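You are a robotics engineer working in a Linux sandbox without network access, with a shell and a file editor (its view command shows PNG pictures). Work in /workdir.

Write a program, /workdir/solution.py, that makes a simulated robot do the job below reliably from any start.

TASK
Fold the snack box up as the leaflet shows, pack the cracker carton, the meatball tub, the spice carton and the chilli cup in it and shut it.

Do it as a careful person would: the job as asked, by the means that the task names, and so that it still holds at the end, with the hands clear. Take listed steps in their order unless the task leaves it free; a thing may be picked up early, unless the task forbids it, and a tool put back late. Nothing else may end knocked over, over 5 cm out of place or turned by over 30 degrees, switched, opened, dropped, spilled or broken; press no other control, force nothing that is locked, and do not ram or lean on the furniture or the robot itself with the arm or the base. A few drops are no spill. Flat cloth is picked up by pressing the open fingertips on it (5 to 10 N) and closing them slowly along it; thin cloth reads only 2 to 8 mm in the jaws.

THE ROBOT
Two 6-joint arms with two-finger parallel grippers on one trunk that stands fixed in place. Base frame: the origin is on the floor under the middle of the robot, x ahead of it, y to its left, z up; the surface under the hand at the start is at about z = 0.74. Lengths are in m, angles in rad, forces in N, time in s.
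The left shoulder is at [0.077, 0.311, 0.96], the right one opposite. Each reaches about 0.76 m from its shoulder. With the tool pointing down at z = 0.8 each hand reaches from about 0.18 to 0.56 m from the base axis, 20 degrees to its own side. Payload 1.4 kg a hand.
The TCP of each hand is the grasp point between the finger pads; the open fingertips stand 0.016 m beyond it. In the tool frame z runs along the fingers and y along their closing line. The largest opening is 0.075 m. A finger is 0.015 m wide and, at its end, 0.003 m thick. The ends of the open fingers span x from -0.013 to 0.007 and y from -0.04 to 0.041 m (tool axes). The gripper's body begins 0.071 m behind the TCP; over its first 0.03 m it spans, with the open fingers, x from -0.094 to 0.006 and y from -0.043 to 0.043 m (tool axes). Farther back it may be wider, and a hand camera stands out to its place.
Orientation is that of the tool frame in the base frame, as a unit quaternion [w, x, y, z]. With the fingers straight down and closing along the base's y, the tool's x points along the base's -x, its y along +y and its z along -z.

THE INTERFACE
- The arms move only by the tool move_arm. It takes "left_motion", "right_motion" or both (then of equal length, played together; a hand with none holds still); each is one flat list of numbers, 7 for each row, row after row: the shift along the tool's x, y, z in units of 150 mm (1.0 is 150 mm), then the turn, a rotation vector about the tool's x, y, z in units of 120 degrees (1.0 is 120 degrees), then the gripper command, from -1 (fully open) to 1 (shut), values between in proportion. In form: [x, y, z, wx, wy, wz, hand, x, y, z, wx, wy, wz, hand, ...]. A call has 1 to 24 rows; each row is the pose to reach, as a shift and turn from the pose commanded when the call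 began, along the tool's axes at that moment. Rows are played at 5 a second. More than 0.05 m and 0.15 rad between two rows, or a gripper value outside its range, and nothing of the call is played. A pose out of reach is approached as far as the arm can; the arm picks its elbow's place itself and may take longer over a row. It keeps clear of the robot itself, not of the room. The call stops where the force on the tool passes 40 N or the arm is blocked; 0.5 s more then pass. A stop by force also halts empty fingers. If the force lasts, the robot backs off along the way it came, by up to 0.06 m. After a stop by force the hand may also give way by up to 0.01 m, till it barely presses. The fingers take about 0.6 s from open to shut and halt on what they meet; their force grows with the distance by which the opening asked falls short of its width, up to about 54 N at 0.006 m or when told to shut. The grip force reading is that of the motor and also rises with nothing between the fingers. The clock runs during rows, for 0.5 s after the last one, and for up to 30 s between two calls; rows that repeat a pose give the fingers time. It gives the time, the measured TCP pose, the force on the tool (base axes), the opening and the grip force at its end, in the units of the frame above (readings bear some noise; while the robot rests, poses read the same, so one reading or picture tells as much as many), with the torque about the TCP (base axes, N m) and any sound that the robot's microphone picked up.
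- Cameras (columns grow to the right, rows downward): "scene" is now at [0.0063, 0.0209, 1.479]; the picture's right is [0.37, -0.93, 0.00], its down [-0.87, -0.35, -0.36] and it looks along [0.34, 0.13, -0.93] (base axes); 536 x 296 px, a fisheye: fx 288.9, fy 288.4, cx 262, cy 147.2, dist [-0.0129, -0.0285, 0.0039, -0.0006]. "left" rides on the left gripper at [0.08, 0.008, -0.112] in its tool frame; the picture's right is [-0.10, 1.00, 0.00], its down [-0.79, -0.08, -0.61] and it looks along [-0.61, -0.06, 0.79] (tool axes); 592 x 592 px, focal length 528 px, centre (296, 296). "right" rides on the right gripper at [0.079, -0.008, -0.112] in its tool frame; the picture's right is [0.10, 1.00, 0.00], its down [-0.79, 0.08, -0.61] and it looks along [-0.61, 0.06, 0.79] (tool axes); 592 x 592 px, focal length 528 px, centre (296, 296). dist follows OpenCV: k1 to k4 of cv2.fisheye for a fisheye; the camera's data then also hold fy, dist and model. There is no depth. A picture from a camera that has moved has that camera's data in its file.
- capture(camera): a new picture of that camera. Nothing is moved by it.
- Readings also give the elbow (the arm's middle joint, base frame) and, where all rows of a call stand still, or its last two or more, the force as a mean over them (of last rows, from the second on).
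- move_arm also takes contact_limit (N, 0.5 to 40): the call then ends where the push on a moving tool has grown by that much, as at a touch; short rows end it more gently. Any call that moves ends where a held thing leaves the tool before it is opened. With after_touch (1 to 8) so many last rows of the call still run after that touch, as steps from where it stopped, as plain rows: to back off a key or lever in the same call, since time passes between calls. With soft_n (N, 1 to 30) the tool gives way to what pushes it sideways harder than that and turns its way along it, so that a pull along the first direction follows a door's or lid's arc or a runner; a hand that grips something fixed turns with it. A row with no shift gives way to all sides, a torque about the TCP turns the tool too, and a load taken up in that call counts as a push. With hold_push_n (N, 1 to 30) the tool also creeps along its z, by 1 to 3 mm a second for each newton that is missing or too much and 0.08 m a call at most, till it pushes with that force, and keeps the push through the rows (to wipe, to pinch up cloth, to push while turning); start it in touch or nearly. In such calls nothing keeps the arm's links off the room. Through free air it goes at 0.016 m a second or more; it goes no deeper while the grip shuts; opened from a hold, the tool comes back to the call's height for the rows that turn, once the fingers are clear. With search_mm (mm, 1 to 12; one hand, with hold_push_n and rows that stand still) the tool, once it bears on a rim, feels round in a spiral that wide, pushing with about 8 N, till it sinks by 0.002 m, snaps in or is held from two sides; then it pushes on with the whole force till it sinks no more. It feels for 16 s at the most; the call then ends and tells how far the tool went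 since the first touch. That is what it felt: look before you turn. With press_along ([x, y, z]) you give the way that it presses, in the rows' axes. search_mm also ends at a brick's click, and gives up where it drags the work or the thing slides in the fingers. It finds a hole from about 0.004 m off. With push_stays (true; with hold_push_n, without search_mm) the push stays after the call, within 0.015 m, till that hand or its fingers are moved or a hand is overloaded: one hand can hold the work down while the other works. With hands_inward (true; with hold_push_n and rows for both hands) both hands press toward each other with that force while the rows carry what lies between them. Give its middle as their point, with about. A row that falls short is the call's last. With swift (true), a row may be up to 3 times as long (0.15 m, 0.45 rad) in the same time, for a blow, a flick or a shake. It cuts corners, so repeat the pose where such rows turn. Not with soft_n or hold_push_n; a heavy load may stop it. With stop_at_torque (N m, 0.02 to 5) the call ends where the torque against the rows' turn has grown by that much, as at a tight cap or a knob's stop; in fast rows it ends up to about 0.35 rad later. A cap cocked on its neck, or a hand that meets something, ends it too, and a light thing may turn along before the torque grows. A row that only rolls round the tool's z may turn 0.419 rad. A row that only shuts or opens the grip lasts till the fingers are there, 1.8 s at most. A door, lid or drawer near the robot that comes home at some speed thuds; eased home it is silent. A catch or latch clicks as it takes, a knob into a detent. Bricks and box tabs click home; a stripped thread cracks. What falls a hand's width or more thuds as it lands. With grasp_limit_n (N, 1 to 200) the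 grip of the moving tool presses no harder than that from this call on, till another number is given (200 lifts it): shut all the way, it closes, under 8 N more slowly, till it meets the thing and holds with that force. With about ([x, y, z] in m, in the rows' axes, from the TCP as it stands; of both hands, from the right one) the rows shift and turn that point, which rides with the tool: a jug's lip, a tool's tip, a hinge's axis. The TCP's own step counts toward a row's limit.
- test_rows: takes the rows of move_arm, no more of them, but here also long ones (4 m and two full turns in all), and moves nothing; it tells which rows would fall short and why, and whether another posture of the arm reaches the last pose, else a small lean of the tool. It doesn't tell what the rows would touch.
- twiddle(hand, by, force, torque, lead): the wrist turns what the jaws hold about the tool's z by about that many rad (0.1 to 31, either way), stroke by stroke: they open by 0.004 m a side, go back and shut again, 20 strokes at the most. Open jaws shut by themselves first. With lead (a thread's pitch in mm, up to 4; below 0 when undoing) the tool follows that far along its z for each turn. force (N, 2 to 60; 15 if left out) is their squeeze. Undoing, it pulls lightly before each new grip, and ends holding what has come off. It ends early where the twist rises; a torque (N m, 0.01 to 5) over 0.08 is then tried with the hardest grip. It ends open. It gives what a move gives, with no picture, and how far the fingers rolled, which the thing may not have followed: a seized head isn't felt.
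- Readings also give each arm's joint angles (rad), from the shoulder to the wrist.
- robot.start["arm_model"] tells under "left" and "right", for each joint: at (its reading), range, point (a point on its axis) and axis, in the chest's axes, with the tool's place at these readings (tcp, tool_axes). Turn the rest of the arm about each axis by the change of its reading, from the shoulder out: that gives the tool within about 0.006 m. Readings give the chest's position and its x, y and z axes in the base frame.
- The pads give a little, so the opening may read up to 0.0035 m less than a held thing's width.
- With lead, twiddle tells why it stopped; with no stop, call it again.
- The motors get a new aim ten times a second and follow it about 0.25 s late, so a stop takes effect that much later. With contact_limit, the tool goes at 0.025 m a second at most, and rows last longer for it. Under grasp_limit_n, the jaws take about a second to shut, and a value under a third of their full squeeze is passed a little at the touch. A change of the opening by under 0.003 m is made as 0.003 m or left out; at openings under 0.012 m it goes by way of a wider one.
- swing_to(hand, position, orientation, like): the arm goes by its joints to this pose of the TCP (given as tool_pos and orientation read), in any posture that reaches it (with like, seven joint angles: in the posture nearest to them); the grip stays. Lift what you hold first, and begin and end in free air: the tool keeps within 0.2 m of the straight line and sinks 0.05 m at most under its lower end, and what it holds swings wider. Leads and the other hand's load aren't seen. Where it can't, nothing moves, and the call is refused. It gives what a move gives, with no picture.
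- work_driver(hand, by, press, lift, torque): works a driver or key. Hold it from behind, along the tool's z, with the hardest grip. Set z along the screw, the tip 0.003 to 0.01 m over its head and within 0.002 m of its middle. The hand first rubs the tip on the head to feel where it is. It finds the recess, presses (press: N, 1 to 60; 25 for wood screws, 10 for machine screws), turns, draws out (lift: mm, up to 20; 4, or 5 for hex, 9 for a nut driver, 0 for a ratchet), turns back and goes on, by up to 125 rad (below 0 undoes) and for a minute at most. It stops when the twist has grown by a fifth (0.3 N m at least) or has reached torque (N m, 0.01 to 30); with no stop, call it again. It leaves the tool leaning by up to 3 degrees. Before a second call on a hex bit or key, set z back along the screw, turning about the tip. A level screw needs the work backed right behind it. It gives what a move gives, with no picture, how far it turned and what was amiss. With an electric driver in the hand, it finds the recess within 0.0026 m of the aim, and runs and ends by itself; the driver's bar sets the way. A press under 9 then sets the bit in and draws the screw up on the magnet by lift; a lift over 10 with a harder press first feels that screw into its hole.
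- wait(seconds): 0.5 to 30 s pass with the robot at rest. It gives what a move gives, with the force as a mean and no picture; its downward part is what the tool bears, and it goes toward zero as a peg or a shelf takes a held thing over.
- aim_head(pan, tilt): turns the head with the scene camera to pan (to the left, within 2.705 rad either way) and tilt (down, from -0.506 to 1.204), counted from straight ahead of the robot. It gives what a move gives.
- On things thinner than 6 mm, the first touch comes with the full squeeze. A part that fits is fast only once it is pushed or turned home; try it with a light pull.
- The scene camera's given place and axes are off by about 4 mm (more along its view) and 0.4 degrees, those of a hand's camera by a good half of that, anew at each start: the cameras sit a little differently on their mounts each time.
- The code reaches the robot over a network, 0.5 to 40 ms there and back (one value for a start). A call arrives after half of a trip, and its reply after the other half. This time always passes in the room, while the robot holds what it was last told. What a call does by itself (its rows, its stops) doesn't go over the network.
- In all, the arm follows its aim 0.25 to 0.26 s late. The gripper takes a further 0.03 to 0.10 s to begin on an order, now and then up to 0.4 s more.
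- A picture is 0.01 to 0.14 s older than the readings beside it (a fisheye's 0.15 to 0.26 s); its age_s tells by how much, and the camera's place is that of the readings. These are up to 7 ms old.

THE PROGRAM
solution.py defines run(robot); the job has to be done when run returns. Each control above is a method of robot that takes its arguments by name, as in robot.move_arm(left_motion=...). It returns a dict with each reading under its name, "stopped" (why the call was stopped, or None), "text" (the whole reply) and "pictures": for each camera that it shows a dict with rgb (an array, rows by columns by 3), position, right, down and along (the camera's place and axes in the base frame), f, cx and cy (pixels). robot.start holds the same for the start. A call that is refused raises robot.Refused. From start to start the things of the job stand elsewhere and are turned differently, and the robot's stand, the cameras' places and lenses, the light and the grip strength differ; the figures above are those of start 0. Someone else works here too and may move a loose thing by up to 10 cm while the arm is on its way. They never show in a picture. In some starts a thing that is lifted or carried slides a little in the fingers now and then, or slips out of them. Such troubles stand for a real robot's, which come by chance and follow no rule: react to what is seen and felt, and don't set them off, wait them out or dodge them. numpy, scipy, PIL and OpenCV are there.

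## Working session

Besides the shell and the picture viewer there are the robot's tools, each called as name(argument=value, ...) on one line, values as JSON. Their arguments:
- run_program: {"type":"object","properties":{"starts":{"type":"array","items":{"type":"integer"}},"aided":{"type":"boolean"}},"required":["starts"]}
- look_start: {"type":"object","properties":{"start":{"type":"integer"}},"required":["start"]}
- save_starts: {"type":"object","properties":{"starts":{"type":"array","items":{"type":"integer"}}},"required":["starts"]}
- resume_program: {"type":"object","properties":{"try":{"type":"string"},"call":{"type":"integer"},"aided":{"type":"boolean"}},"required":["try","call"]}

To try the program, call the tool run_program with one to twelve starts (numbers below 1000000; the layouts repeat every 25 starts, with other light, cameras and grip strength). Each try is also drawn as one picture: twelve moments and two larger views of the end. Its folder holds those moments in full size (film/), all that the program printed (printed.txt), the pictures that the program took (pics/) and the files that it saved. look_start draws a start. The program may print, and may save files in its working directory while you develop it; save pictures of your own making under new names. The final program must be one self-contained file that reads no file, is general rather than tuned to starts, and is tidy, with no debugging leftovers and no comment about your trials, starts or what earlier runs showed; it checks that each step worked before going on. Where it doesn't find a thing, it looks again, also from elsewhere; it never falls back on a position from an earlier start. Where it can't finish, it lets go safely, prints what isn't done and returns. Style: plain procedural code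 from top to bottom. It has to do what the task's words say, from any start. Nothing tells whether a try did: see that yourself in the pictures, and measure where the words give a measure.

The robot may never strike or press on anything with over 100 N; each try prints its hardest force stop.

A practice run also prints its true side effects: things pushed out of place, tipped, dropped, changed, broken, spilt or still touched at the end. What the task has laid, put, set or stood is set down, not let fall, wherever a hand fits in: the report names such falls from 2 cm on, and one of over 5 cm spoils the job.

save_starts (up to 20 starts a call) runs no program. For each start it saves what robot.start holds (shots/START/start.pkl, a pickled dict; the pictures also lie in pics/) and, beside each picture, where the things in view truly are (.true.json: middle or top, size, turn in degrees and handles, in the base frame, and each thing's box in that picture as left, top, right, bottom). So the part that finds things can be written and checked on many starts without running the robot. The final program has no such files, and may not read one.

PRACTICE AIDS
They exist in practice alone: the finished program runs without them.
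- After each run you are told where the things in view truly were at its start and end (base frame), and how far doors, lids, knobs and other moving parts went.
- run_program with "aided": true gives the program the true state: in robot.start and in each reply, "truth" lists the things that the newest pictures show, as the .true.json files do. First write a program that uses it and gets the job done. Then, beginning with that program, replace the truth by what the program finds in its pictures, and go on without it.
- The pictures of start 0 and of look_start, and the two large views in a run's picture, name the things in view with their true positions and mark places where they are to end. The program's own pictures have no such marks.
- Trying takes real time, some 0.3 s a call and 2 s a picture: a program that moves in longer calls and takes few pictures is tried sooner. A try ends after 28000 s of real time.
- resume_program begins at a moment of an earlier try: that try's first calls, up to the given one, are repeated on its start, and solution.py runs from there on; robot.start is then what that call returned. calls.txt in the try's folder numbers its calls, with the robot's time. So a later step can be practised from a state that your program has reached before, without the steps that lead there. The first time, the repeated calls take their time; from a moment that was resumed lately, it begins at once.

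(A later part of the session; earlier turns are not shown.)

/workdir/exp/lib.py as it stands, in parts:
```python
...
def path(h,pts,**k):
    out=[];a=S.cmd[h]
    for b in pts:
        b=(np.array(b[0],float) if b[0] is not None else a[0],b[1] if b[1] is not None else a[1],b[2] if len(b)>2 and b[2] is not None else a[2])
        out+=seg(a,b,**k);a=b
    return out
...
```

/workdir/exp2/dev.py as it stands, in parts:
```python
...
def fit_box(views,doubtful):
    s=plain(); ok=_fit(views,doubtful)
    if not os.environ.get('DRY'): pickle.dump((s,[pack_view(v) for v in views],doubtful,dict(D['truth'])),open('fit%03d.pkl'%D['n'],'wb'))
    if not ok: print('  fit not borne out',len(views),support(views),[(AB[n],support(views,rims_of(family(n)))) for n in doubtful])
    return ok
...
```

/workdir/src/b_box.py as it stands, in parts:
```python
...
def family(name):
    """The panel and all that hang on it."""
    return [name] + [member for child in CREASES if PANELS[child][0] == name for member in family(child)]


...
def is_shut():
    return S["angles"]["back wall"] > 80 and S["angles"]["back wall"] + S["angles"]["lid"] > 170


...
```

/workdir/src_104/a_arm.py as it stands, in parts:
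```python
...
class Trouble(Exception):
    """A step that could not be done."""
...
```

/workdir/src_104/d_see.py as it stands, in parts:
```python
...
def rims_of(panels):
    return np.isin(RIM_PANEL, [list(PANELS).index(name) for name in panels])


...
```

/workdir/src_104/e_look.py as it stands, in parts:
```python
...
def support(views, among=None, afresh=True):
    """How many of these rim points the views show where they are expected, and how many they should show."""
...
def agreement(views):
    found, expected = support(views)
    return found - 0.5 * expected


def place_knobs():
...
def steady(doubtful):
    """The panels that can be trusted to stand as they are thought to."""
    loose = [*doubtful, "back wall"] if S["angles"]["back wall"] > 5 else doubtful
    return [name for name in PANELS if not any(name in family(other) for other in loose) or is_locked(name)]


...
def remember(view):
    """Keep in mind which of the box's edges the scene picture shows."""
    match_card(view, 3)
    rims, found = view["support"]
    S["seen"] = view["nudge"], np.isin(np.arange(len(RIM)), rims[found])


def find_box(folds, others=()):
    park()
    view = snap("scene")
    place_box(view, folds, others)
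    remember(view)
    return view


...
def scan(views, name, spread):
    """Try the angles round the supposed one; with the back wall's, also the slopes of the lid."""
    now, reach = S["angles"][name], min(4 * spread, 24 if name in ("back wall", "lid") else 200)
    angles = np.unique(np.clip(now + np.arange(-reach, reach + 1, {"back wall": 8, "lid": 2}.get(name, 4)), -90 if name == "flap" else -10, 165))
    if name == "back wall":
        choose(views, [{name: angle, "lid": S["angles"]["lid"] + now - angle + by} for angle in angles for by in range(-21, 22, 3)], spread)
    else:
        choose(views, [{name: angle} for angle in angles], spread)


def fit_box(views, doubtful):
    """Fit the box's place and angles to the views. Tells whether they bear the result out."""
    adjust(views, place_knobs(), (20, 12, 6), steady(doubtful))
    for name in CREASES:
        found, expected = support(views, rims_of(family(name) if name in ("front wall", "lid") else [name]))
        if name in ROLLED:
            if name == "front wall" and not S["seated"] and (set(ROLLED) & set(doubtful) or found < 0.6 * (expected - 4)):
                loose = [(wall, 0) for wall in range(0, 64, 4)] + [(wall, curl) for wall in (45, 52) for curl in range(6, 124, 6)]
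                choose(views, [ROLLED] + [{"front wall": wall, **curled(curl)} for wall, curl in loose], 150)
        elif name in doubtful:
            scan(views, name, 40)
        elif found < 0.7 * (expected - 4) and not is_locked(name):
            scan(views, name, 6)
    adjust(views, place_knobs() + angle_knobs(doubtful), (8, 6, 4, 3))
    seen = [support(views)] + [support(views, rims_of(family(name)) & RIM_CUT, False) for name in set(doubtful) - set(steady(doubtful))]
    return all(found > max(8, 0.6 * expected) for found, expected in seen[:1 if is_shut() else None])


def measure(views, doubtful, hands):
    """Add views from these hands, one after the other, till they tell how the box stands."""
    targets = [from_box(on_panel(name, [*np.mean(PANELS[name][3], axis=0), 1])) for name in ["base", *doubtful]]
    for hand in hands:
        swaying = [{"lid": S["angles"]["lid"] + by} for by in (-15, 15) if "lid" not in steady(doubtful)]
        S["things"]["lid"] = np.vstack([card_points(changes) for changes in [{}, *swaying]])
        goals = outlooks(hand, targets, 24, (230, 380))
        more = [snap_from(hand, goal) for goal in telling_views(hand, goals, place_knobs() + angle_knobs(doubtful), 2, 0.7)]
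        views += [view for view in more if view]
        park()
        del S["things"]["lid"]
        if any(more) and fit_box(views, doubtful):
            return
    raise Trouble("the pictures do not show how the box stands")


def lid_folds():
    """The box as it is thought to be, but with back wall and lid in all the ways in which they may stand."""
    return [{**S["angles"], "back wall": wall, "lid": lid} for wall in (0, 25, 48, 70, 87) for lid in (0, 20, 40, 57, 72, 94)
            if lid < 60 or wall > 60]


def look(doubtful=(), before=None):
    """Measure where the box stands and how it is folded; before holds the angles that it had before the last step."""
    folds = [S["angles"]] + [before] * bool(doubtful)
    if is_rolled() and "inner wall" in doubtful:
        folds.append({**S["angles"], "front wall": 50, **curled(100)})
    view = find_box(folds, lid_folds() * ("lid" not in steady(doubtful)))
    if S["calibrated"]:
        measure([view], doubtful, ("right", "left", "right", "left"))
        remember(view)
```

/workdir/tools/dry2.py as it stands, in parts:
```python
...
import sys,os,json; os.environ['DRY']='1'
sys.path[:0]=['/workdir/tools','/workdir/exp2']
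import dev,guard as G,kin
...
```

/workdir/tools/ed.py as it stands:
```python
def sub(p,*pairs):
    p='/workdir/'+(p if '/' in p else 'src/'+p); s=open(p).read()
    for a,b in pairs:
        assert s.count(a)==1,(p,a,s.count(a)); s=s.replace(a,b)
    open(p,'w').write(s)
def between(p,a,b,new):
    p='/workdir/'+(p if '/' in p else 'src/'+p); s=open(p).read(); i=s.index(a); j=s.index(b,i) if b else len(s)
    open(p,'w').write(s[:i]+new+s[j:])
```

```bash
cd /workdir && cat > tmp/e1.py <<'E'
import sys; sys.path.insert(0,'/workdir/tools')
from ed import *
sub('e_look.py',
('''    found, expected = support(views)
    return found - 0.5 * expected
''','''    """How well the views bear the box out; cut edges, which show best, count threefold."""
    found, expected = vec(*support(views)) + 2 * vec(*support(views, RIM_CUT, False))
    return (found - 0.45 * expected) / 3
'''),
('''    angles = np.unique(np.clip(now + np.arange(-reach, reach + 1, {"back wall": 8, "lid": 2}.get(name, 4)), -90 if name == "flap" else -10, 165))
''','''    step, least = {"back wall": 8, "lid": 2}.get(name, 4), -90 if name == "flap" else -10
    angles = np.unique(np.clip(now + np.arange(-reach, reach + 1, step), least, 116))
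'''),
('''    seen = [support(views)] + [support(views, rims_of(family(name)) & RIM_CUT, False) for name in set(doubtful) - set(steady(doubtful))]
    return all(found > max(8, 0.6 * expected) for found, expected in seen[:1 if is_shut() else None])
''','''    found, expected = support(views)
    edges = [support(views, rims_of(family(name)) & RIM_CUT, False) for name in set(doubtful) - set(steady(doubtful))]
    return found > max(8, 0.6 * expected) and (is_shut() or all(seen > max(8, 0.48 * wanted) for seen, wanted in edges))
'''),
('''    """Add views from these hands, one after the other, till they tell how the box stands."""''',
 '''    """Add views from these hands, one after the other, till they show how the box stands. Tells whether they did."""'''),
('''        if any(more) and fit_box(views, doubtful):
            return
    raise Trouble("the pictures do not show how the box stands")
''','''        if any(more) and fit_box(views, doubtful):
            return True
    return False
'''),
('''    view = find_box(folds, lid_folds() * ("lid" not in steady(doubtful)))
    if S["calibrated"]:
        measure([view], doubtful, ("right", "left", "right", "left"))
        remember(view)
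''','''    others = lid_folds() * ("lid" not in steady(doubtful))
    for hands in (("right", "left"), ("left", "right", "left"), ("right", "left", "right", "left")):
        view = find_box(folds, others)
        if not S["calibrated"] or measure([view], doubtful, hands):
            remember(view)
            return
    raise Trouble("the pictures do not show how the box stands")
'''))
E
python3 tmp/e1.py && cat exp2/dev.py && cat tools/dry2.py | head -60; cat tools/build.sh; cat solution.py
```

```text
"""dev harness: loads src/*.py into one namespace, logs calls with the truth, saves state after every look"""
import sys,glob,pickle,copy,traceback,time,os
for _f in sorted(glob.glob('/workdir/src/*.py')): exec(compile(open(_f).read(),_f,'exec'),globals())
np.set_printoptions(precision=1,suppress=True,linewidth=200)
D={}
NM={'Sf':'far side','Sn':'near side','Eff':'far front ear','Efn':'near front ear','FW':'front wall','WT':'wall top','IW':'inner wall','Ebf':'far back ear','Ebn':'near back ear','BW':'back wall','L':'lid','Wf':'far wing','Wn':'near wing','LF':'flap'}
AB={v:k for k,v in NM.items()}
SH={'right side':'Sn','left side':'Sf','right front ear':'Efn','left front ear':'Eff','right back ear':'Ebn','left back ear':'Ebf','front wall':'FW','wall top':'WT','inner wall':'IW','back wall':'BW','lid':'L','lid flap':'LF','right lid wing':'Wn','left lid wing':'Wf'}
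def true_angles(T=None): T=T or D['truth']; return {NM[v]:T['snack box '+k]['now'] for k,v in SH.items() if 'snack box '+k in T}
def true_box(T=None): b=(T or D['truth'])['snack box']; return vec(b['centre'][0]*1000,b['centre'][1]*1000,wrap(b['yaw']-180))
def where():
    return '>'.join(f'{f.name}:{f.lineno}' for f in traceback.extract_stack() if '/src/' in f.filename and f.name not in('move','play','run','attempt','fold','fold_up','call','get_ready'))
def state(T=None):
    T=T or D['truth']
    if 'snack box' not in T: return ''
    A=true_angles(T); return ' '.join(f'{k}={A[v]:.0f}' for k,v in NM.items() if abs(A.get(v,0))>0.6)+' box %.0f %.0f y%.0f'%tuple(true_box(T))+' z%.0f t%s'%(T['snack box']['centre'][2]*1000-741,T['snack box']['tilt'])
_call=call
def call(name,**a):
    r=_call(name,**a); D['n']+=1
    for t in r.get('truth',[]): D['truth'][t['name']]=t
    e={k:v for k,v in r.items() if k not in('pictures','arm_model','truth','text')}; e.update(n=D['n'],name=name,truth=dict(D['truth']),where=where(),sent0=dict(S.get('sent',{})),args=a)
    if name=='move_arm':
        try: e['hands']={h:(to_box(read_tip(h)),to_box(read_tip(h,1)),to_box(read_tip(h,-1)),read_width(h),r[h+'_grasp_force']) for h in HANDS}; e['moved']=[h for h in HANDS if h+'_motion' in a]
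        except KeyError: pass
    if name=='capture': D['last']=r['pictures'][a['camera']]
    D['log'].append(e)
    if name in('move_arm','swing_to','wait'):
        for l in r['text'].split('\n'):
            if l and not l.startswith(('left_','right_','chest','head','time_s','left joints','right joints','truth','stops so far')): print('\n  >>',D['n'],e['where'],l[:110])
    return r
_play=play
def play(ways,*a,**k):
    _play(ways,*a,**k)
    if D['log']: D['log'][-1]['push']={h:(read_push(h,S['aim'][h]['finger'])@rot(Z,S['box'][2]),to_box(S['aim'][h]['tip']),S['aim'][h]['finger']) for h in HANDS}
def plain(): return copy.deepcopy({k:v for k,v in S.items() if k not in('robot','reply')})
def mark(tag=''):
    D['marks'][D['n']]=(plain(),{k:v for k,v in S['reply'].items() if k not in('pictures','text','truth')},dict(D['truth']),D['fold'])
def pack_view(v): return dict(camera=v['camera'],picture=dict(v['lens'],rgb=cv2.imencode('.png',v['lens']['rgb'])[1]),clear=np.packbits(v['clear']))
_fit=fit_box
def fit_box(views,doubtful):
    s=plain(); ok=_fit(views,doubtful)
    if not os.environ.get('DRY'): pickle.dump((s,[pack_view(v) for v in views],doubtful,dict(D['truth'])),open('fit%03d.pkl'%D['n'],'wb'))
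    if not ok: print('  fit not borne out',len(views),support(views),[(AB[n],support(views,rims_of(family(n)))) for n in doubtful])
    return ok
_look=look
def look(doubtful=(),before=None):
    t=time.time()
    try: _look(doubtful,before)
    except Trouble as e:
        if not D['truth'] or not D['cheat']: raise
        print('  LOOK FAILED',e)
    if D['truth']:
        A=true_angles(); err={AB[n]:round(S['angles'][n]-A[n]) for n in A if abs(S['angles'][n]-A[n])>3}
        off=S['box']-true_box()-(S.get('gauge',0))
        print(D['n'],'t=%.0f'%S['reply']['time_s'],state(),'| off',off,err or '','%.0fs'%(time.time()-t))
        if D['cheat'] and S['calibrated']:
            S['angles'].update({n:A[n] for n in A if abs(S['angles'][n]-A[n])>6})
            if (abs(off)>[8,8,3]).any(): print('  CHEAT pose'); S['box']=true_box()+S.get('gauge',0)
    else: print(D['n'],'t=%.0f'%S['reply']['time_s'],' '.join(f"{k}={S['angles'][v]:.0f}" for k,v in NM.items() if abs(S['angles'][v])>2),'box',S['box'])
    mark()
_cal=calibrate
def calibrate(h,c):
    t=time.time(); v=_cal(h,c); e=S['errors'][h]
    if D['truth']: S['gauge']=S['box']-true_box()
    print(D['n'],'cal',h,len(v),support(v),'joints',np.degrees(e[:6]),'base',e[12:15],'lag',np.degrees(S['lag'][h]).round(2),'nudge %.2f'%np.std([x['nudge'][:3] for x in v]),'%.0fs'%(time.time()-t))
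_survey=survey
def survey():
    _survey(); L=S['things']['leaflet']; print(D['n'],'survey edge',S['edge'],'board low %.0f'%S['board'][:,1].min(),'leaflet',L[0,:2],L[-41,:2],'box',S['box'],state()); mark()
_attempt=attempt
def attempt(panels,step,*a):
    key=(step.__name__,str(a)); D['tries'][key]=D['tries'].get(key,0)+1
    if step.__name__ not in('shift_box',) and D['tries'][key]>D['most']: raise Trouble('dev: too many tries of %s'%(key,))
    print('#',D['n'],step.__name__,*[np.round(x) if isinstance(x,np.ndarray) else x for x in a],end=' '); return _attempt(panels,step,*a)
_fold=fold
def fold(panel,*a):
    D['fold']+=1
    if D['stop'] and D['stop']==a[2].__name__: raise Trouble('dev stop')
    if S['angles']['inner wall']<90 or 'front' not in panel: _fold(panel,*a)
def good_truth(name): t=D['truth'].get(name); return vec(1000*t['centre'][0],1000*t['centre'][1],t['yaw']),round(t['foot_top_z'][0]*1000-740),t['tilt']
_sight=sight
def sight(view,name,near,reach,*a):
    p=_sight(view,name,near,reach,*a); s=match_good(view,name,p,3,floor_at(p),[p[2]])[1] if p is not None else match_good(view,name,near,reach,floor_at(near),range(0,360,10))[1]
    o=''
    if name in D['truth']:
        t,z,tilt=good_truth(name); o='z%d t%s '%(z,tilt)
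        if p is not None: e=p-t-S.get('gauge',0); e[2]=wrap(e[2])*(not is_round(name)); o+='err %s'%e
    print(D['n'],'sight',name[:3],'%.2f'%s,o,'' if p is None or floor_at(p)!=CARD else 'in box %s'%to_box(vec(*p[:2],0))[:2]); return p
_pack=pack
def pack(name):
    _pack(name); mark(); print(D['n'],'t=%.0f'%S['reply']['time_s'],'packed',name)
def go(robot,at=None,cheat=True,stop=None,body=None,most=2):
    if not os.environ.get('DRY'): sys.stdout=open('log.txt','w',buffering=1)
    D.update(n=0,log=[],truth={},marks={},fold=0,first=0,cheat=cheat,stop=stop,tries={},most=most); t=time.time(); g=globals()
    for x in robot.start.get('truth',[]): D['truth'][x['name']]=x
    if at:
        D['marks']={k:v for k,v in pickle.load(open(glob.glob(f'/workdir/runs/{at[0]}*')[0]+'/marks.pkl','rb')).items() if k<=at[1]}
        s,r,D['truth'],D['first']=copy.deepcopy(D['marks'][at[1]]); D['n']=at[1]
        g['begin']=lambda robot:(S.update(goods={}),S.update(s),S.update(robot=robot,reply=robot.start if 'left_tool_pos' in robot.start else r))
        if D['first']: g['get_ready']=lambda:None
    try:
        if body: begin(robot); body()
        else: run(robot)
    except Exception as e: print('FAIL',e,'' if isinstance(e,Trouble) else traceback.format_exc()[-900:])
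    finally:
        print('END',D['n'],'t=%.0f'%S['reply']['time_s'],'real %.0fs'%(time.time()-t),state())
        pickle.dump(D['marks'],open('marks.pkl','wb')); pickle.dump(D['log'],open('log.pkl','wb'))
_bip=box_in_place
def box_in_place():
    log=[]; g=globals(); sup=g['support']
    def spy(*a): r=sup(*a); log.append(r); return r
    g['support']=spy
    try: ok=_bip()
    finally: g['support']=sup
    off=(S['box']-true_box()-S.get('gauge',0)) if D['truth'] else 0
    D['log'][-1]['bip']=(ok,log,off)
    if not ok: print('  bip',log,off,end=' ')
    return ok
_lcg=lid_covers_goods
def lid_covers_goods():
    view=snap('scene'); v=sample(np.float32(card_mask(view)), project(view, from_box(np.moveaxis(np.mgrid[-75:76:5, -65:66:5, 53:54], 0, -1)[:, :, 0]))).mean()
    print(D['n'],'cover %.3f'%v); return _lcg()
"""kinematic dry run of the src program over the saved layouts, with the guard model"""
import sys,os,json; os.environ['DRY']='1'
sys.path[:0]=['/workdir/tools','/workdir/exp2']
import dev,guard as G,kin
from dev import *
g=vars(dev); os.makedirs('/workdir/tmp/dry',exist_ok=True); os.chdir('/workdir/tmp/dry')
W={}
def warn(kind,val):
    k=(where().split('>',1)[-1] if where().startswith('bring') else where(),kind); W[k]=min(W.get(k,1e9),val)
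def quat(R): q=Rotation.from_matrix(R).as_quat(); return [q[3],*q[:3]]
def settle(h,goal):
    tcp,ax=links(h,joints_for(h,goal))[3:]; S['reply'].update({h+'_tool_pos':tcp/1000,h+'_orientation':quat(ax),h+'_gripper_width':goal['width']/1000,h+'_grasp_force':0})
def play(ways,*a,**k):
    P={h:commands(h,w) for h,w in ways.items()}; tree=KDTree(np.vstack(list(S['things'].values()))) if S['things'] else None; free='swing' in where()
    for i in range(len(next(iter(ways.values())))):
        for h in ways: S['sent'][h],S['aim'][h]=P[h][i],ways[h][i]
        c={h:(S['sent'][h][0]/1000,S['sent'][h][1],max(0,S['aim'][h]['width']-S['aim'][h]['squeeze'])/1000) for h in HANDS}
        for h in ways:
            q=joints_at(h,*S['sent'][h]); m=min((q-JOINT_LOW).min(),(JOINT_HIGH-q).min(),(q[2]-0.3)/2)
            if m<0.03: warn(h+' limit j%d'%(1+np.argmin(np.minimum(q-JOINT_LOW,JOINT_HIGH-q)-[0,0,.27,0,0,0])),np.degrees(m)); continue
            try:
                b=G.bodygap(h,*c[h])
                if b<12: warn(h+' body',b)
            except TypeError: warn(h+' ik',0)
            if tree and not free:
                m,r=arm_balls(h,joints_for(h,ways[h][i]),ways[h][i]['width'],true=True); d=(tree.query(m)[0]-r).min()
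                if d<5: warn(h+' things',d)
        try:
            a_=G.armgap(c['left'],c['right'])
            if a_<12: warn('arms',a_)
        except TypeError: pass
    for h in ways: settle(h,ways[h][-1])
class R:
    class Refused(Exception): pass
    def __init__(s,st): s.start=st
    def __getattr__(s,a): return lambda **k:{'text':''}
def arrive(h,goal):
    set_jaws(h,goal['width']); swing(h,goal)
def look(*a): park()
g.update(pack_goods=lambda:bring_to("packing"),shut_box=lambda:None)
def survey():
    n=CUR[0]; f=f'/workdir/tmp/lay{n}.pkl'; S['angles']=dict.fromkeys(CREASES,0.); S['box']=vec(400,-200,0)
    if not os.path.exists(f):
        v=view_of('scene',S['robot'].start['pictures']['scene']); pickle.dump((search_box(v,range(-180,180,3))[0],find_table_edge(v),find_board(v),find_leaflet(v)),open(f,'wb'))
    S['box'],S['edge'],S['board'],L=pickle.load(open(f,'rb')); S['things']={'leaflet':L,'board':board_points(35)}; park()
    if n in(2,14,17,21): S['things']['leaflet']=leaflet_points(max(560,S['edge']+390),-180,0,*np.mgrid[-0.5:0.51:0.025,0:1.01:0.025].reshape(2,-1))
CUR=[0]
def attempt(panels,step,*a):
    try: step(*a)
    except Trouble as e: warn(step.__name__+' TROUBLE '+str(e),0); raise
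    park()
    if step is shift_box:
        P=card_points(); warn('slid to %s'%S['box'].round(),0) if (abs(S['box']-a[0])>(20,20,8)).any() else 0
_wb=with_box
def with_box(place):
    first=S['box']; t=KDTree(np.vstack([board_points(5)]+[S['things'].get('leaflet',board_points(5))]))
    for S['box'] in np.linspace(first,place,12)[1:]:
        d=t.query(card_points())[0].min()
        if d<15: warn('card to things',d)
    S['box']=first; return _wb(place)
#!/bin/bash
cat /workdir/src/*.py > /workdir/${1:-solution.py}; python3 -m pyflakes /workdir/${1:-solution.py} 2>/dev/null; python3 -m py_compile /workdir/${1:-solution.py}; wc -l /workdir/${1:-solution.py}
import sys; sys.path.insert(0,'/workdir/exp2')
import dev
def run(robot): dev.go(robot,most=9,cheat=False)
```

```bash
cd /workdir && (python3 tools/dry2.py "[0,3,6,10,11,12]" > tmp/d1.txt 2>&1 & python3 tools/dry2.py "[13,14,16,17,19,20]" > tmp/d2.txt 2>&1; wait); cat tmp/d1.txt tmp/d2.txt | cut -c1-200
```

```text
The box is folded, packed and shut.
The box is folded, packed and shut.
The box is folded, packed and shut.
The box is folded, packed and shut.
The box is folded, packed and shut.
The box is folded, packed and shut.
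shift_box:188>slide:126 | card to things | 0:13 6:14 12:14
fold_sides:103>turn_front_ear:106>press:31 | left things | 0:2
fold_sides:103>turn_front_ear:106>press:32 | left things | 0:2
fold_sides:103>turn_front_ear:107>crease:68>let_go:70 | left things | 0:2
raise_back_wall:212>take:139>swing:110 | right limit j6 | 0:0 3:0 6:0 10:0 11:0 12:0
shift_box:188>slide:125>catch_ear:102 | right body | 3:0
shift_box:188>slide:125>catch_ear:103 | right body | 3:-4
shift_box:188>slide:125>catch_ear:108 | right body | 3:2
shift_box:188>slide:125>catch_ear:113 | right body | 3:-0
shift_box:188>slide:125>catch_ear:119 | right body | 3:6
shift_box:188>slide:125 | right body | 3:11
raise_back_wall:212>take:142 | right limit j6 | 3:2 12:2
fold_sides:100>lift_side:11 | right limit j4 | 10:1
fold_sides:100>lift_side:13 | right limit j4 | 10:1
fold_sides:100>lift_side:14 | right limit j4 | 10:1
fold_sides:101>raise_side:45 | right limit j4 | 10:1
The box is folded, packed and shut.
The box is folded, packed and shut.
The box is folded, packed and shut.
The box is folded, packed and shut.
The box is folded, packed and shut.
The box is folded, packed and shut.
shift_box:188>slide:126 | card to things | 13:12 14:1
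fold_sides:100>lift_side:13 | right limit j4 | 13:1 14:0 16:1 17:1
fold_sides:100>lift_side:14 | right limit j4 | 13:1 14:1 16:1 17:1
raise_back_wall:212>take:139>swing:110 | right limit j6 | 13:0 14:0 16:0 17:0 19:0 20:0
fold_sides:100>lift_side:11 | right limit j4 | 14:2 16:2 17:2
fold_sides:101>raise_side:45 | right limit j4 | 16:1 17:2
fold_sides:103>turn_front_ear:106>press:31 | left things | 19:2 20:2
fold_sides:103>turn_front_ear:106>press:32 | left things | 19:2 20:2
fold_sides:103>turn_front_ear:107>crease:68>let_go:70 | left things | 19:2 20:1
```

run_program(starts=[35,36,31,12,13,14], aided=true)

```text
start 35: the program ran to its end; ended at 1857 s after 907 calls; force stops 0; side effects: none; picture: runs/109_start35/film.png
truly, at the start (base frame, m): snack box middle [0.435, -0.17, 0.741], turned 175.0 degrees; cracker carton middle [0.682, 0.206, 0.761], turned -81.0 degrees; meatball tub middle [0.47, 0.232, 0.762], turned -81.0 degrees; spice carton middle [0.598, 0.253, 0.76], turned -81.0 degrees; chilli cup middle [0.547, 0.168, 0.761], turned -81.0 degrees; snack box right front ear middle [0.329, -0.053, 0.741], turned to -0.0 degrees (shut 90.0, open 0.0); snack box right side middle [0.319, -0.159, 0.741], turned to 0.0 degrees (shut 90.0, open 0.0); snack box right back ear middle [0.309, -0.265, 0.741], turned to 0.0 degrees (shut 90.0, open 0.0); snack box front wall middle [0.444, -0.064, 0.741], turned to -0.0 degrees (shut 90.0, open 0.0); snack box wall top middle [0.447, -0.037, 0.741], turned to -0.0 degrees (shut 90.0, open 0.0); snack box inner wall middle [0.449, -0.009, 0.741], turned to 0.0 degrees (shut 90.0, open 0.0); snack box back wall middle [0.425, -0.276, 0.741], turned to -0.0 degrees (shut 90.0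, open 0.0); snack box right lid wing middle [0.31, -0.37, 0.741], turned to 0.0 degrees (shut 90.0, open 0.0); snack box left front ear middle [0.56, -0.074, 0.741], turned to -0.0 degrees (shut 90.0, open 0.0); snack box left side middle [0.55, -0.181, 0.741], turned to 0.0 degrees (shut 90.0, open 0.0); snack box lid middle [0.416, -0.377, 0.741], turned to 0.0 degrees (shut 90.0, open 0.0)
truly, at the end (base frame, m): snack box middle [0.368, -0.158, 0.741], turned -175.0 degrees; cracker carton middle [0.33, -0.2, 0.755], turned -176.0 degrees; snack box inside top [0.368, -0.16, 0.743], turned -175.0 degrees; meatball tub middle [0.409, -0.198, 0.756], turned 141.0 degrees; spice carton middle [0.404, -0.132, 0.754], turned -175.0 degrees; chilli cup middle [0.329, -0.137, 0.755], turned -144.0 degrees; snack box right back ear middle [0.31, -0.241, 0.766], turned to 89.5 degrees (shut 90.0, open 0.0)
truly, parts that move: snack box right front ear turns from 90 (shut) to 0 (open) degrees: -0 at the start, -6 to 115.3 on the way, 89.6 at the end; snack box right side turns from 90 (shut) to 0 (open) degrees: 0 at the start, 0 to 139.1 on the way, 89.7 at the end; snack box right back ear turns from 90 (shut) to 0 (open) degrees: 0 at the start, -5.9 to 172 on the way, 89.5 at the end; snack box front wall turns from 90 (shut) to 0 (open) degrees: -0 at the start, -2.2 to 90.8 on the way, 89.4 at the end; snack box wall top turns from 90 (shut) to 0 (open) degrees: -0 at the start, -0.6 to 97.1 on the way, 85.7 at the end; snack box inner wall turns from 90 (shut) to 0 (open) degrees: 0 at the start, -0.3 to 109 on the way, 93.5 at the end; snack box back wall turns from 90 (shut) to 0 (open) degrees: -0 at the start, -1.5 to 90.5 on the way, 87.6 at the end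; snack box right lid wing turns from 90 (shut) to 0 (open) degrees: 0 at the start, 0 to 170.5 on the way, 88 at the end

start 36: the program ran to its end; ended at 1963 s after 942 calls; force stops 0; side effects: none; picture: runs/109_start36/film.png
truly, at the start (base frame, m): snack box middle [0.398, -0.169, 0.741], turned 176.0 degrees; cracker carton middle [0.569, 0.106, 0.761], turned -114.0 degrees; snack box inside top [0.398, -0.171, 0.743], turned 176.0 degrees; meatball tub middle [0.406, 0.244, 0.762], turned -114.0 degrees; spice carton middle [0.525, 0.191, 0.76], turned -114.0 degrees; chilli cup middle [0.435, 0.149, 0.761], turned -114.0 degrees; snack box right front ear middle [0.29, -0.053, 0.741], turned to -0.0 degrees (shut 90.0, open 0.0); snack box front wall middle [0.406, -0.063, 0.741], turned to -0.0 degrees (shut 90.0, open 0.0); snack box right side middle [0.282, -0.16, 0.741], turned to 0.0 degrees (shut 90.0, open 0.0); snack box wall top middle [0.408, -0.035, 0.741], turned to -0.0 degrees (shut 90.0, open 0.0); snack box inner wall middle [0.41, -0.008, 0.741], turned to -0.0 degrees (shut 90.0, open 0.0); snack box right back ear middle [0.274, -0.266, 0.741], turned to 0.0 degrees (shut 90.0, open 0.0); snack box left front ear middle [0.521, -0.071, 0.741], turned to -0.0 degrees (shut 90.0, open 0.0); snack box back wall middle [0.39, -0.275, 0.741], turned to -0.0 degrees (shut 90.0, open 0.0); snack box left side middle [0.514, -0.178, 0.741], turned to 0.0 degrees (shut 90.0, open 0.0); snack box left back ear middle [0.505, -0.283, 0.741], turned to 0.0 degrees (shut 90.0, open 0.0)
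truly, at the end (base frame, m): snack box middle [0.355, -0.158, 0.741], turned -176.0 degrees; cracker carton middle [0.317, -0.196, 0.755], turned -176.0 degrees; snack box inside top [0.355, -0.159, 0.743], turned -176.0 degrees; meatball tub middle [0.4, -0.197, 0.756], turned -177.0 degrees; spice carton middle [0.397, -0.132, 0.754], turned -177.0 degrees; chilli cup middle [0.318, -0.134, 0.755], turned -162.0 degrees; snack box right back ear middle [0.296, -0.24, 0.766], turned to 89.6 degrees (shut 90.0, open 0.0)
truly, parts that move: snack box right front ear turns from 90 (shut) to 0 (open) degrees: -0 at the start, -15.5 to 105.6 on the way, 89.6 at the end; snack box front wall turns from 90 (shut) to 0 (open) degrees: -0 at the start, -0 to 90.8 on the way, 89.5 at the end; snack box right side turns from 90 (shut) to 0 (open) degrees: 0 at the start, 0 to 144.4 on the way, 89.7 at the end; snack box wall top turns from 90 (shut) to 0 (open) degrees: -0 at the start, -0.1 to 96.8 on the way, 82.3 at the end; snack box inner wall turns from 90 (shut) to 0 (open) degrees: -0 at the start, -0 to 108.4 on the way, 96.8 at the end; snack box right back ear turns from 90 (shut) to 0 (open) degrees: 0 at the start, -15.6 to 172 on the way, 89.6 at the end; snack box left front ear turns from 90 (shut) to 0 (open) degrees: -0 at the start, -11.9 to 116.4 on the way, 89.6 at the end; snack box back wall turns from 90 (shut) to 0 (open) degrees: -0 at the start, -1.8 to 90.6 on the way, 87.6 at the end

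start 31: the program ran to its end; ended at 1920 s after 932 calls; force stops 0; side effects: none; picture: runs/109_start31/film.png
truly, at the start (base frame, m): snack box middle [0.338, -0.075, 0.741], turned -160.0 degrees; cracker carton middle [0.463, 0.372, 0.761], turned 5.0 degrees; snack box inside top [0.338, -0.077, 0.743], turned -160.0 degrees; meatball tub middle [0.42, 0.163, 0.762], turned 5.0 degrees; spice carton middle [0.409, 0.292, 0.76], turned 5.0 degrees; chilli cup middle [0.489, 0.234, 0.761], turned 5.0 degrees; snack box front wall middle [0.301, 0.024, 0.741], turned to -0.0 degrees (shut 90.0, open 0.0); snack box wall top middle [0.291, 0.05, 0.741], turned to -0.0 degrees (shut 90.0, open 0.0); snack box right front ear middle [0.191, -0.015, 0.741], turned to -0.0 degrees (shut 90.0, open 0.0); snack box inner wall middle [0.281, 0.076, 0.741], turned to 0.0 degrees (shut 90.0, open 0.0); snack box right side middle [0.229, -0.116, 0.741], turned to 0.0 degrees (shut 90.0, open 0.0); snack box left front ear middle [0.409, 0.066, 0.741], turned to -0.0 degrees (shut 90.0, open 0.0); snack box left side middle [0.447, -0.035, 0.741], turned to 0.0 degrees (shut 90.0, open 0.0); snack box back wall middle [0.375, -0.175, 0.741], turned to -0.0 degrees (shut 90.0, open 0.0); snack box right back ear middle [0.266, -0.215, 0.741], turned to 0.0 degrees (shut 90.0, open 0.0); snack box left back ear middle [0.483, -0.134, 0.741], turned to 0.0 degrees (shut 90.0, open 0.0)
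truly, at the end (base frame, m): snack box middle [0.378, -0.146, 0.741], turned -177.0 degrees; cracker carton middle [0.34, -0.178, 0.755], turned -87.0 degrees; snack box inside top [0.379, -0.147, 0.743], turned -177.0 degrees; meatball tub middle [0.417, -0.181, 0.756], turned -45.0 degrees; spice carton middle [0.416, -0.117, 0.754], turned -87.0 degrees; chilli cup middle [0.337, -0.115, 0.755], turned -59.0 degrees; goods board middle [0.447, 0.265, 0.746], turned 5.0 degrees; snack box right back ear middle [0.319, -0.228, 0.766], turned to 89.6 degrees (shut 90.0, open 0.0)
truly, parts that move: snack box front wall turns from 90 (shut) to 0 (open) degrees: -0 at the start, -1.1 to 90.6 on the way, 89.5 at the end; snack box wall top turns from 90 (shut) to 0 (open) degrees: -0 at the start, -0.1 to 97 on the way, 82.4 at the end; snack box right front ear turns from 90 (shut) to 0 (open) degrees: -0 at the start, -13.6 to 105.9 on the way, 89.6 at the end; snack box inner wall turns from 90 (shut) to 0 (open) degrees: 0 at the start, 0 to 108.4 on the way, 96.7 at the end; snack box right side turns from 90 (shut) to 0 (open) degrees: 0 at the start, 0 to 143.4 on the way, 89.7 at the end; snack box left front ear turns from 90 (shut) to 0 (open) degrees: -0 at the start, -11.5 to 115.8 on the way, 89.6 at the end; snack box left side turns from 90 (shut) to 0 (open) degrees: 0 at the start, -0.1 to 142.5 on the way, 89.7 at the end; snack box back wall turns from 90 (shut) to 0 (open) degrees: -0 at the start, -2.3 to 90.5 on the way, 87.6 at the end

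start 12: the program ran to its end; ended at 1023 s after 530 calls; force stops 0; side effects: none; picture: runs/109_start12/film.png
truly, at the start (base frame, m): snack box middle [0.384, -0.107, 0.741], turned 177.0 degrees; cracker carton middle [0.383, 0.253, 0.761], turned 102.0 degrees; snack box inside top [0.384, -0.109, 0.743], turned 177.0 degrees; meatball tub middle [0.596, 0.238, 0.762], turned 102.0 degrees; spice carton middle [0.469, 0.211, 0.76], turned 102.0 degrees; chilli cup middle [0.517, 0.298, 0.761], turned 102.0 degrees; snack box right side middle [0.268, -0.101, 0.741], turned to 0.0 degrees (shut 90.0, open 0.0); snack box front wall middle [0.39, -0.001, 0.741], turned to -0.0 degrees (shut 90.0, open 0.0); snack box right front ear middle [0.274, 0.006, 0.741], turned to -0.0 degrees (shut 90.0, open 0.0); snack box wall top middle [0.392, 0.027, 0.741], turned to -0.0 degrees (shut 90.0, open 0.0); snack box back wall middle [0.379, -0.213, 0.741], turned to -0.0 degrees (shut 90.0, open 0.0); snack box right back ear middle [0.263, -0.207, 0.741], turned to 0.0 degrees (shut 90.0, open 0.0); snack box inner wall middle [0.393, 0.054, 0.741], turned to 0.0 degrees (shut 90.0, open 0.0); snack box left side middle [0.5, -0.113, 0.741], turned to 0.0 degrees (shut 90.0, open 0.0); snack box left front ear middle [0.506, -0.006, 0.741], turned to -0.0 degrees (shut 90.0, open 0.0); snack box left back ear middle [0.495, -0.219, 0.741], turned to 0.0 degrees (shut 90.0, open 0.0)
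truly, at the end (base frame, m): snack box middle [0.315, -0.244, 0.742], turned 174.0 degrees; cracker carton middle [0.383, 0.253, 0.761], turned 102.0 degrees; snack box inside top [0.315, -0.246, 0.743], turned 174.0 degrees; meatball tub middle [0.596, 0.238, 0.762], turned 102.0 degrees; spice carton middle [0.469, 0.211, 0.76], turned 102.0 degrees; chilli cup middle [0.517, 0.298, 0.761], turned 102.0 degrees; snack box lid flap middle [0.283, -0.546, 0.742], turned to 0.3 degrees (shut 90.0, open 0.0); snack box right lid wing middle [0.188, -0.442, 0.742], turned to 0.2 degrees (shut 90.0, open 0.0); snack box lid middle [0.293, -0.451, 0.741], turned to 0.0 degrees (shut 90.0, open 0.0); snack box right back ear middle [0.208, -0.339, 0.765], turned to -0.8 degrees (shut 90.0, open 0.0); snack box left lid wing middle [0.398, -0.465, 0.742], turned to 0.1 degrees (shut 90.0, open 0.0); snack box back wall middle [0.304, -0.35, 0.742], turned to 0.0 degrees (shut 90.0, open 0.0); snack box left back ear middle [0.417, -0.362, 0.751], turned to 0.9 degrees (shut 90.0, open 0.0)
truly, parts that move: snack box right side turns from 90 (shut) to 0 (open) degrees: 0 at the start, 0 to 143 on the way, 78.6 at the end; snack box front wall turns from 90 (shut) to 0 (open) degrees: -0 at the start, -0 to 0.8 on the way, -0 at the end; snack box right front ear turns from 90 (shut) to 0 (open) degrees: -0 at the start, -12.5 to 0.9 on the way, -0.8 at the end; snack box wall top turns from 90 (shut) to 0 (open) degrees: -0 at the start, -0 to 1.3 on the way, 1.1 at the end; snack box back wall turns from 90 (shut) to 0 (open) degrees: -0 at the start, -2.9 to 0.2 on the way, 0 at the end; snack box right back ear turns from 90 (shut) to 0 (open) degrees: 0 at the start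, -12.7 to 1 on the way, -0.8 at the end; snack box inner wall turns from 90 (shut) to 0 (open) degrees: 0 at the start, 0 to 0 on the way, -0 at the end; snack box left side turns from 90 (shut) to 0 (open) degrees: 0 at the start, 0 to 48 on the way, 22.3 at the end

start 13: the program ran to its end; ended at 2081 s after 984 calls; force stops 0; side effects: none; picture: runs/109_start13/film.png
truly, at the start (base frame, m): snack box middle [0.393, -0.144, 0.741], turned -154.0 degrees; cracker carton middle [0.358, 0.18, 0.761], turned 125.0 degrees; snack box inside top [0.393, -0.145, 0.743], turned -154.0 degrees; meatball tub middle [0.56, 0.249, 0.762], turned 125.0 degrees; spice carton middle [0.454, 0.174, 0.76], turned 125.0 degrees; chilli cup middle [0.464, 0.273, 0.761], turned 125.0 degrees; snack box right front ear middle [0.241, -0.098, 0.741], turned to -0.0 degrees (shut 90.0, open 0.0); snack box wall top middle [0.333, -0.023, 0.741], turned to -0.0 degrees (shut 90.0, open 0.0); snack box inner wall middle [0.321, 0.001, 0.741], turned to 0.0 degrees (shut 90.0, open 0.0); snack box front wall middle [0.346, -0.048, 0.741], turned to -0.0 degrees (shut 90.0, open 0.0); snack box right side middle [0.288, -0.195, 0.741], turned to 0.0 degrees (shut 90.0, open 0.0); snack box left front ear middle [0.449, 0.004, 0.741], turned to -0.0 degrees (shut 90.0, open 0.0); snack box left side middle [0.497, -0.093, 0.741], turned to 0.0 degrees (shut 90.0, open 0.0); snack box right back ear middle [0.335, -0.29, 0.741], turned to 0.0 degrees (shut 90.0, open 0.0); snack box back wall middle [0.439, -0.239, 0.741], turned to -0.0 degrees (shut 90.0, open 0.0); snack box left back ear middle [0.543, -0.188, 0.741], turned to 0.0 degrees (shut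 90.0, open 0.0)
truly, at the end (base frame, m): snack box middle [0.378, -0.156, 0.741], turned -177.0 degrees; cracker carton middle [0.342, -0.192, 0.755], turned 94.0 degrees; snack box inside top [0.378, -0.158, 0.743], turned -177.0 degrees; meatball tub middle [0.418, -0.193, 0.756], turned 61.0 degrees; spice carton middle [0.418, -0.128, 0.754], turned 94.0 degrees; chilli cup middle [0.34, -0.13, 0.755], turned 61.0 degrees; goods board middle [0.458, 0.22, 0.746], turned 125.0 degrees; snack box right back ear middle [0.319, -0.238, 0.766], turned to 89.4 degrees (shut 90.0, open 0.0)
truly, parts that move: snack box right front ear turns from 90 (shut) to 0 (open) degrees: -0 at the start, -14.6 to 106.1 on the way, 89.6 at the end; snack box wall top turns from 90 (shut) to 0 (open) degrees: -0 at the start, -0.2 to 96.9 on the way, 85.8 at the end; snack box inner wall turns from 90 (shut) to 0 (open) degrees: 0 at the start, 0 to 106.3 on the way, 93.4 at the end; snack box front wall turns from 90 (shut) to 0 (open) degrees: -0 at the start, -1.7 to 90.6 on the way, 89.4 at the end; snack box right side turns from 90 (shut) to 0 (open) degrees: 0 at the start, 0 to 144 on the way, 89.7 at the end; snack box left front ear turns from 90 (shut) to 0 (open) degrees: -0 at the start, -11.7 to 116 on the way, 89.6 at the end; snack box left side turns from 90 (shut) to 0 (open) degrees: 0 at the start, 0 to 142.7 on the way, 89.7 at the end; snack box right back ear turns from 90 (shut) to 0 (open) degrees: 0 at the start, -14.7 to 172 on the way, 89.4 at the end

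start 14: the program ran to its end; ended at 1890 s after 903 calls; force stops 0; side effects: none; picture: runs/109_start14/film.png
truly, at the start (base frame, m): snack box middle [0.461, -0.065, 0.742], turned -166.0 degrees; cracker carton middle [0.386, 0.268, 0.761], turned 76.0 degrees; snack box inside top [0.461, -0.066, 0.743], turned -166.0 degrees; meatball tub middle [0.57, 0.159, 0.763], turned 76.0 degrees; spice carton middle [0.444, 0.191, 0.761], turned 76.0 degrees; chilli cup middle [0.526, 0.247, 0.761], turned 76.0 degrees; snack box right side middle [0.348, -0.092, 0.742], turned to -0.0 degrees (shut 90.0, open 0.0); snack box right front ear middle [0.322, 0.012, 0.742], turned to -0.0 degrees (shut 90.0, open 0.0); snack box right back ear middle [0.373, -0.195, 0.742], turned to 0.0 degrees (shut 90.0, open 0.0); snack box front wall middle [0.435, 0.039, 0.742], turned to -0.0 degrees (shut 90.0, open 0.0); snack box wall top middle [0.429, 0.066, 0.742], turned to -0.0 degrees (shut 90.0, open 0.0); snack box back wall middle [0.486, -0.168, 0.742], turned to 0.0 degrees (shut 90.0, open 0.0); snack box inner wall middle [0.422, 0.092, 0.742], turned to -0.0 degrees (shut 90.0, open 0.0); snack box right lid wing middle [0.408, -0.294, 0.742], turned to -0.0 degrees (shut 90.0, open 0.0); goods board middle [0.482, 0.217, 0.746], turned 76.0 degrees; snack box left side middle [0.573, -0.037, 0.742], turned to 0.0 degrees (shut 90.0, open 0.0)
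truly, at the end (base frame, m): snack box middle [0.374, -0.155, 0.741], turned -176.0 degrees; cracker carton middle [0.336, -0.194, 0.755], turned 93.0 degrees; snack box inside top [0.374, -0.156, 0.743], turned -176.0 degrees; meatball tub middle [0.414, -0.193, 0.756], turned 28.0 degrees; spice carton middle [0.413, -0.129, 0.754], turned 93.0 degrees; chilli cup middle [0.335, -0.13, 0.755], turned 12.0 degrees; snack box right back ear middle [0.315, -0.237, 0.766], turned to 89.5 degrees (shut 90.0, open 0.0); goods board middle [0.482, 0.217, 0.746], turned 76.0 degrees
truly, parts that move: snack box right side turns from 90 (shut) to 0 (open) degrees: -0 at the start, -0 to 141.6 on the way, 89.7 at the end; snack box right front ear turns from 90 (shut) to 0 (open) degrees: -0 at the start, -10 to 115.7 on the way, 89.6 at the end; snack box right back ear turns from 90 (shut) to 0 (open) degrees: 0 at the start, -10.1 to 172 on the way, 89.5 at the end; snack box front wall turns from 90 (shut) to 0 (open) degrees: -0 at the start, -0.9 to 90.7 on the way, 89.4 at the end; snack box wall top turns from 90 (shut) to 0 (open) degrees: -0 at the start, -0.1 to 97.2 on the way, 84.3 at the end; snack box back wall turns from 90 (shut) to 0 (open) degrees: 0 at the start, -1.9 to 90.5 on the way, 87.6 at the end; snack box inner wall turns from 90 (shut) to 0 (open) degrees: -0 at the start, -0 to 108.6 on the way, 94.8 at the end; snack box right lid wing turns from 90 (shut) to 0 (open) degrees: -0 at the start, -0.7 to 171.3 on the way, 89.5 at the end
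```

```bash
cd /workdir; for s in 35 36 31 13 14; do echo == $s; grep -E "Trying|END|>>.*(stop|thud|left the)|cover|not borne|FAIL|Stopped" runs/109_start$s/log.txt | cut -c1-220; done; echo; python3 tools/ls2.py 109 12 | cut -c1-220 | tail -50
```

```text
== 35
  >> 766 pack_goods:150>pack:136>transfer:186 stopped in row 7 (left hand): the held thing left the tool; the commanded pose is now the measured one
Trying again: the left arm stopped: stopped in row 7 (left hand): the held thing left the tool; the commanded pose is now the measured one
906 cover 0.923
END 907 t=1852 real 2422s Sf=90 Sn=90 Eff=90 Efn=90 FW=89 WT=86 IW=94 Ebf=89 Ebn=90 BW=88 L=95 Wf=90 Wn=88 LF=85 box 368 -158 y5 z0 t0
== 36
941 cover 0.923
END 942 t=1959 real 2493s Sf=92 Sn=90 Eff=90 Efn=90 FW=90 WT=82 IW=97 Ebf=90 Ebn=90 BW=88 L=95 Wf=91 Wn=90 LF=85 box 355 -158 y4 z0 t0
== 31
# 840 shut_lid Trying again: the left hand slipped off the box
931 cover 0.920
END 932 t=1915 real 2459s Sf=90 Sn=90 Eff=90 Efn=90 FW=90 WT=82 IW=97 Ebf=90 Ebn=90 BW=88 L=95 Wf=90 Wn=89 LF=85 box 378 -146 y3 z0 t0
== 13
983 cover 0.920
END 984 t=2077 real 2648s Sf=90 Sn=90 Eff=90 Efn=90 FW=89 WT=86 IW=93 Ebf=89 Ebn=89 BW=88 L=95 Wf=91 Wn=92 LF=85 box 378 -156 y3 z0 t0
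== 14
902 cover 0.921
END 903 t=1885 real 2499s Sf=91 Sn=90 Eff=90 Efn=90 FW=89 WT=84 IW=95 Ebf=90 Ebn=90 BW=88 L=95 Wf=90 Wn=90 LF=85 box 374 -155 y4 z0 t0

== start12
6 survey edge 195 board low 143 leaflet [ 589.2 -358. ] [530.8 58. ] box [ 389.2 -104.4 -3. ] box 384 -107 y-3 z0 t0 ; 36 shift_box @377 -236 y-1 ; 60 shift_box @377 -239 y0 ; 84 shift_box @373 -239 y-1 ; 107 shift_box @
```

```bash
cd /workdir && cut -c1-260 runs/109_start12/log.txt | tail -60
```

```text
6 survey edge 195 board low 143 leaflet [ 589.2 -358. ] [530.8  58. ] box [ 389.2 -104.4   -3. ]  box 384 -107 y-3 z0 t0
20 cal left 6 (1119, 1193) joints [ 0.5 -0.1  0.1 -3.6  1.  -2.9] base [-10.1  -1.1   0.9] lag [0.1 0.5 0.3 0.3 0.3 0.3] nudge 0.35 46s
34 cal right 6 (733, 758) joints [-0.1  0.6  0.   2.6  0.7 -1.2] base [17.2  5.2 -2.2] lag [0.1 0.4 0.  0.6 0.4 0.2] nudge 0.28 42s
# 36 shift_box [ 393. -235.    0.] 60 t=136 Sf=1 box 377 -236 y-1 z1 t0 | off [-0.3  0.6  0.3]  26s
# 60 shift_box [ 393. -235.    0.] 84 t=179 Sf=1 box 377 -239 y0 z1 t0 | off [-0.   1.2 -0.3]  25s
# 84 shift_box [ 393. -235.    0.] 107 t=221 Sf=1 box 373 -239 y-1 z1 t0 | off [0.  0.7 0.3]  27s
# 107 shift_box [ 393. -235.    0.] 131 t=264 Sf=1 box 381 -240 y0 z1 t0 | off [-0.2  0.6 -0.1]  26s
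154 cal left 11 (2381, 2442) joints [ 0.5  0.3 -0.3 -3.8  1.  -3. ] base [-9.6 -0.8  2.5] lag [0.1 0.8 0.7 0.  0.3 0.3] nudge 0.40 66s
178 cal right 11 (1433, 1544) joints [-0.1  0.9 -0.1  2.3  0.9 -1.1] base [16.4  5.3 -1.4] lag [0.2 0.6 0.2 0.4 0.3 0.1] nudge 0.49 69s
# 180 lift_side near 215 t=429 Sf=1 Sn=21 Eff=1 Efn=1 Ebn=1 box 382 -242 y0 z1 t0 | off [-0.2  0.7 -0.1]  24s
# 215 raise_side near 241 t=490 Sf=1 Sn=80 Eff=1 Efn=-1 Ebn=-1 box 391 -243 y2 z1 t0 | off [-1.1  0.6  0.1]  23s
# 241 shift_box [ 368. -235.    0.] 265 t=534 Sf=1 Sn=79 Eff=1 Efn=-1 Ebn=-1 box 353 -238 y0 z1 t0 | off [0.7 0.9 0.7]  19s
# 265 shift_box [ 368. -235.    0.] 289 t=577 Sf=1 Sn=79 Eff=1 Efn=-1 Ebn=-1 box 350 -239 y0 z1 t0 | off [-0.5  0.2  0.3]  19s
# 289 shift_box [ 368. -235.    0.] 313 t=619 Sf=1 Sn=79 Eff=1 Efn=-1 Ebn=-1 box 353 -238 y0 z1 t0 | off [-1.6  0.3  0.2]  19s
# 313 shift_box [ 368. -235.    0.] 335 t=660 Sf=1 Sn=79 Eff=1 Efn=-1 Ebn=-1 box 351 -240 y0 z1 t0 | off [-0.6  0.1  0.3]  21s
# 335 lift_side far 367 t=724 Sf=22 Sn=79 Eff=1 Efn=-1 WT=1 Ebn=-1 box 345 -244 y-3 z1 t0 | off [-0.2 -0.1  0.4]  26s
# 367 shift_box [ 368. -235.    0.] Trying again: the fingertips did not catch the back ear
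391 t=768 Sf=22 Sn=79 Eff=1 Efn=-1 WT=1 Ebf=1 Ebn=-1 box 338 -244 y-3 z1 t0 | off [-0.8  0.5 -0.2]  21s
# 391 shift_box [ 368. -235.    0.] Trying again: the fingertips did not catch the back ear
413 t=810 Sf=22 Sn=79 Eff=1 Efn=-1 WT=1 Ebf=1 Ebn=-1 box 335 -244 y-4 z1 t0 | off [-0.3  1.3  0.5]  17s
# 413 shift_box [ 368. -235.    0.] Trying again: the fingertips did not catch the back ear
436 t=853 Sf=22 Sn=79 Eff=1 Efn=-1 WT=1 Ebf=1 Ebn=-1 box 329 -243 y-4 z1 t0 | off [-0.   0.3  0. ]  19s
# 436 shift_box [ 368. -235.    0.] Trying again: the fingertips did not catch the back ear
458 t=892 Sf=22 Sn=79 Eff=1 Efn=-1 WT=1 Ebf=1 Ebn=-1 box 326 -244 y-5 z1 t0 | off [0.6 1.  0.5] {'Wn': 4} 19s
# 458 shift_box [ 368. -235.    0.] Trying again: the fingertips did not catch the back ear
480 t=931 Sf=22 Sn=79 Eff=1 Efn=-1 WT=1 Ebf=1 Ebn=-1 box 321 -244 y-5 z1 t0 | off [-0.   1.4  0.1] {'Wn': 4} 17s
# 480 shift_box [ 368. -235.    0.] Trying again: the fingertips did not catch the back ear
503 t=975 Sf=22 Sn=79 Eff=1 Efn=-1 WT=1 Ebf=1 Ebn=-1 box 318 -243 y-6 z1 t0 | off [-0.2 -0.5  0.5] {'Wn': 4} 23s
# 503 shift_box [ 368. -235.    0.] Trying again: the fingertips did not catch the back ear
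528 t=1019 Sf=22 Sn=79 Eff=1 Efn=-1 WT=1 Ebf=1 Ebn=-1 box 315 -244 y-6 z1 t0 | off [ 0.5 -0.7  0.1] {'Wn': 4} 20s
Stopped because the box could not be moved to where it can be worked on - not done: folding it up, packing the goods, shutting it
END 530 t=1023 real 1311s Sf=22 Sn=79 Eff=1 Efn=-1 WT=1 Ebf=1 Ebn=-1 box 315 -244 y-6 z1 t0
```

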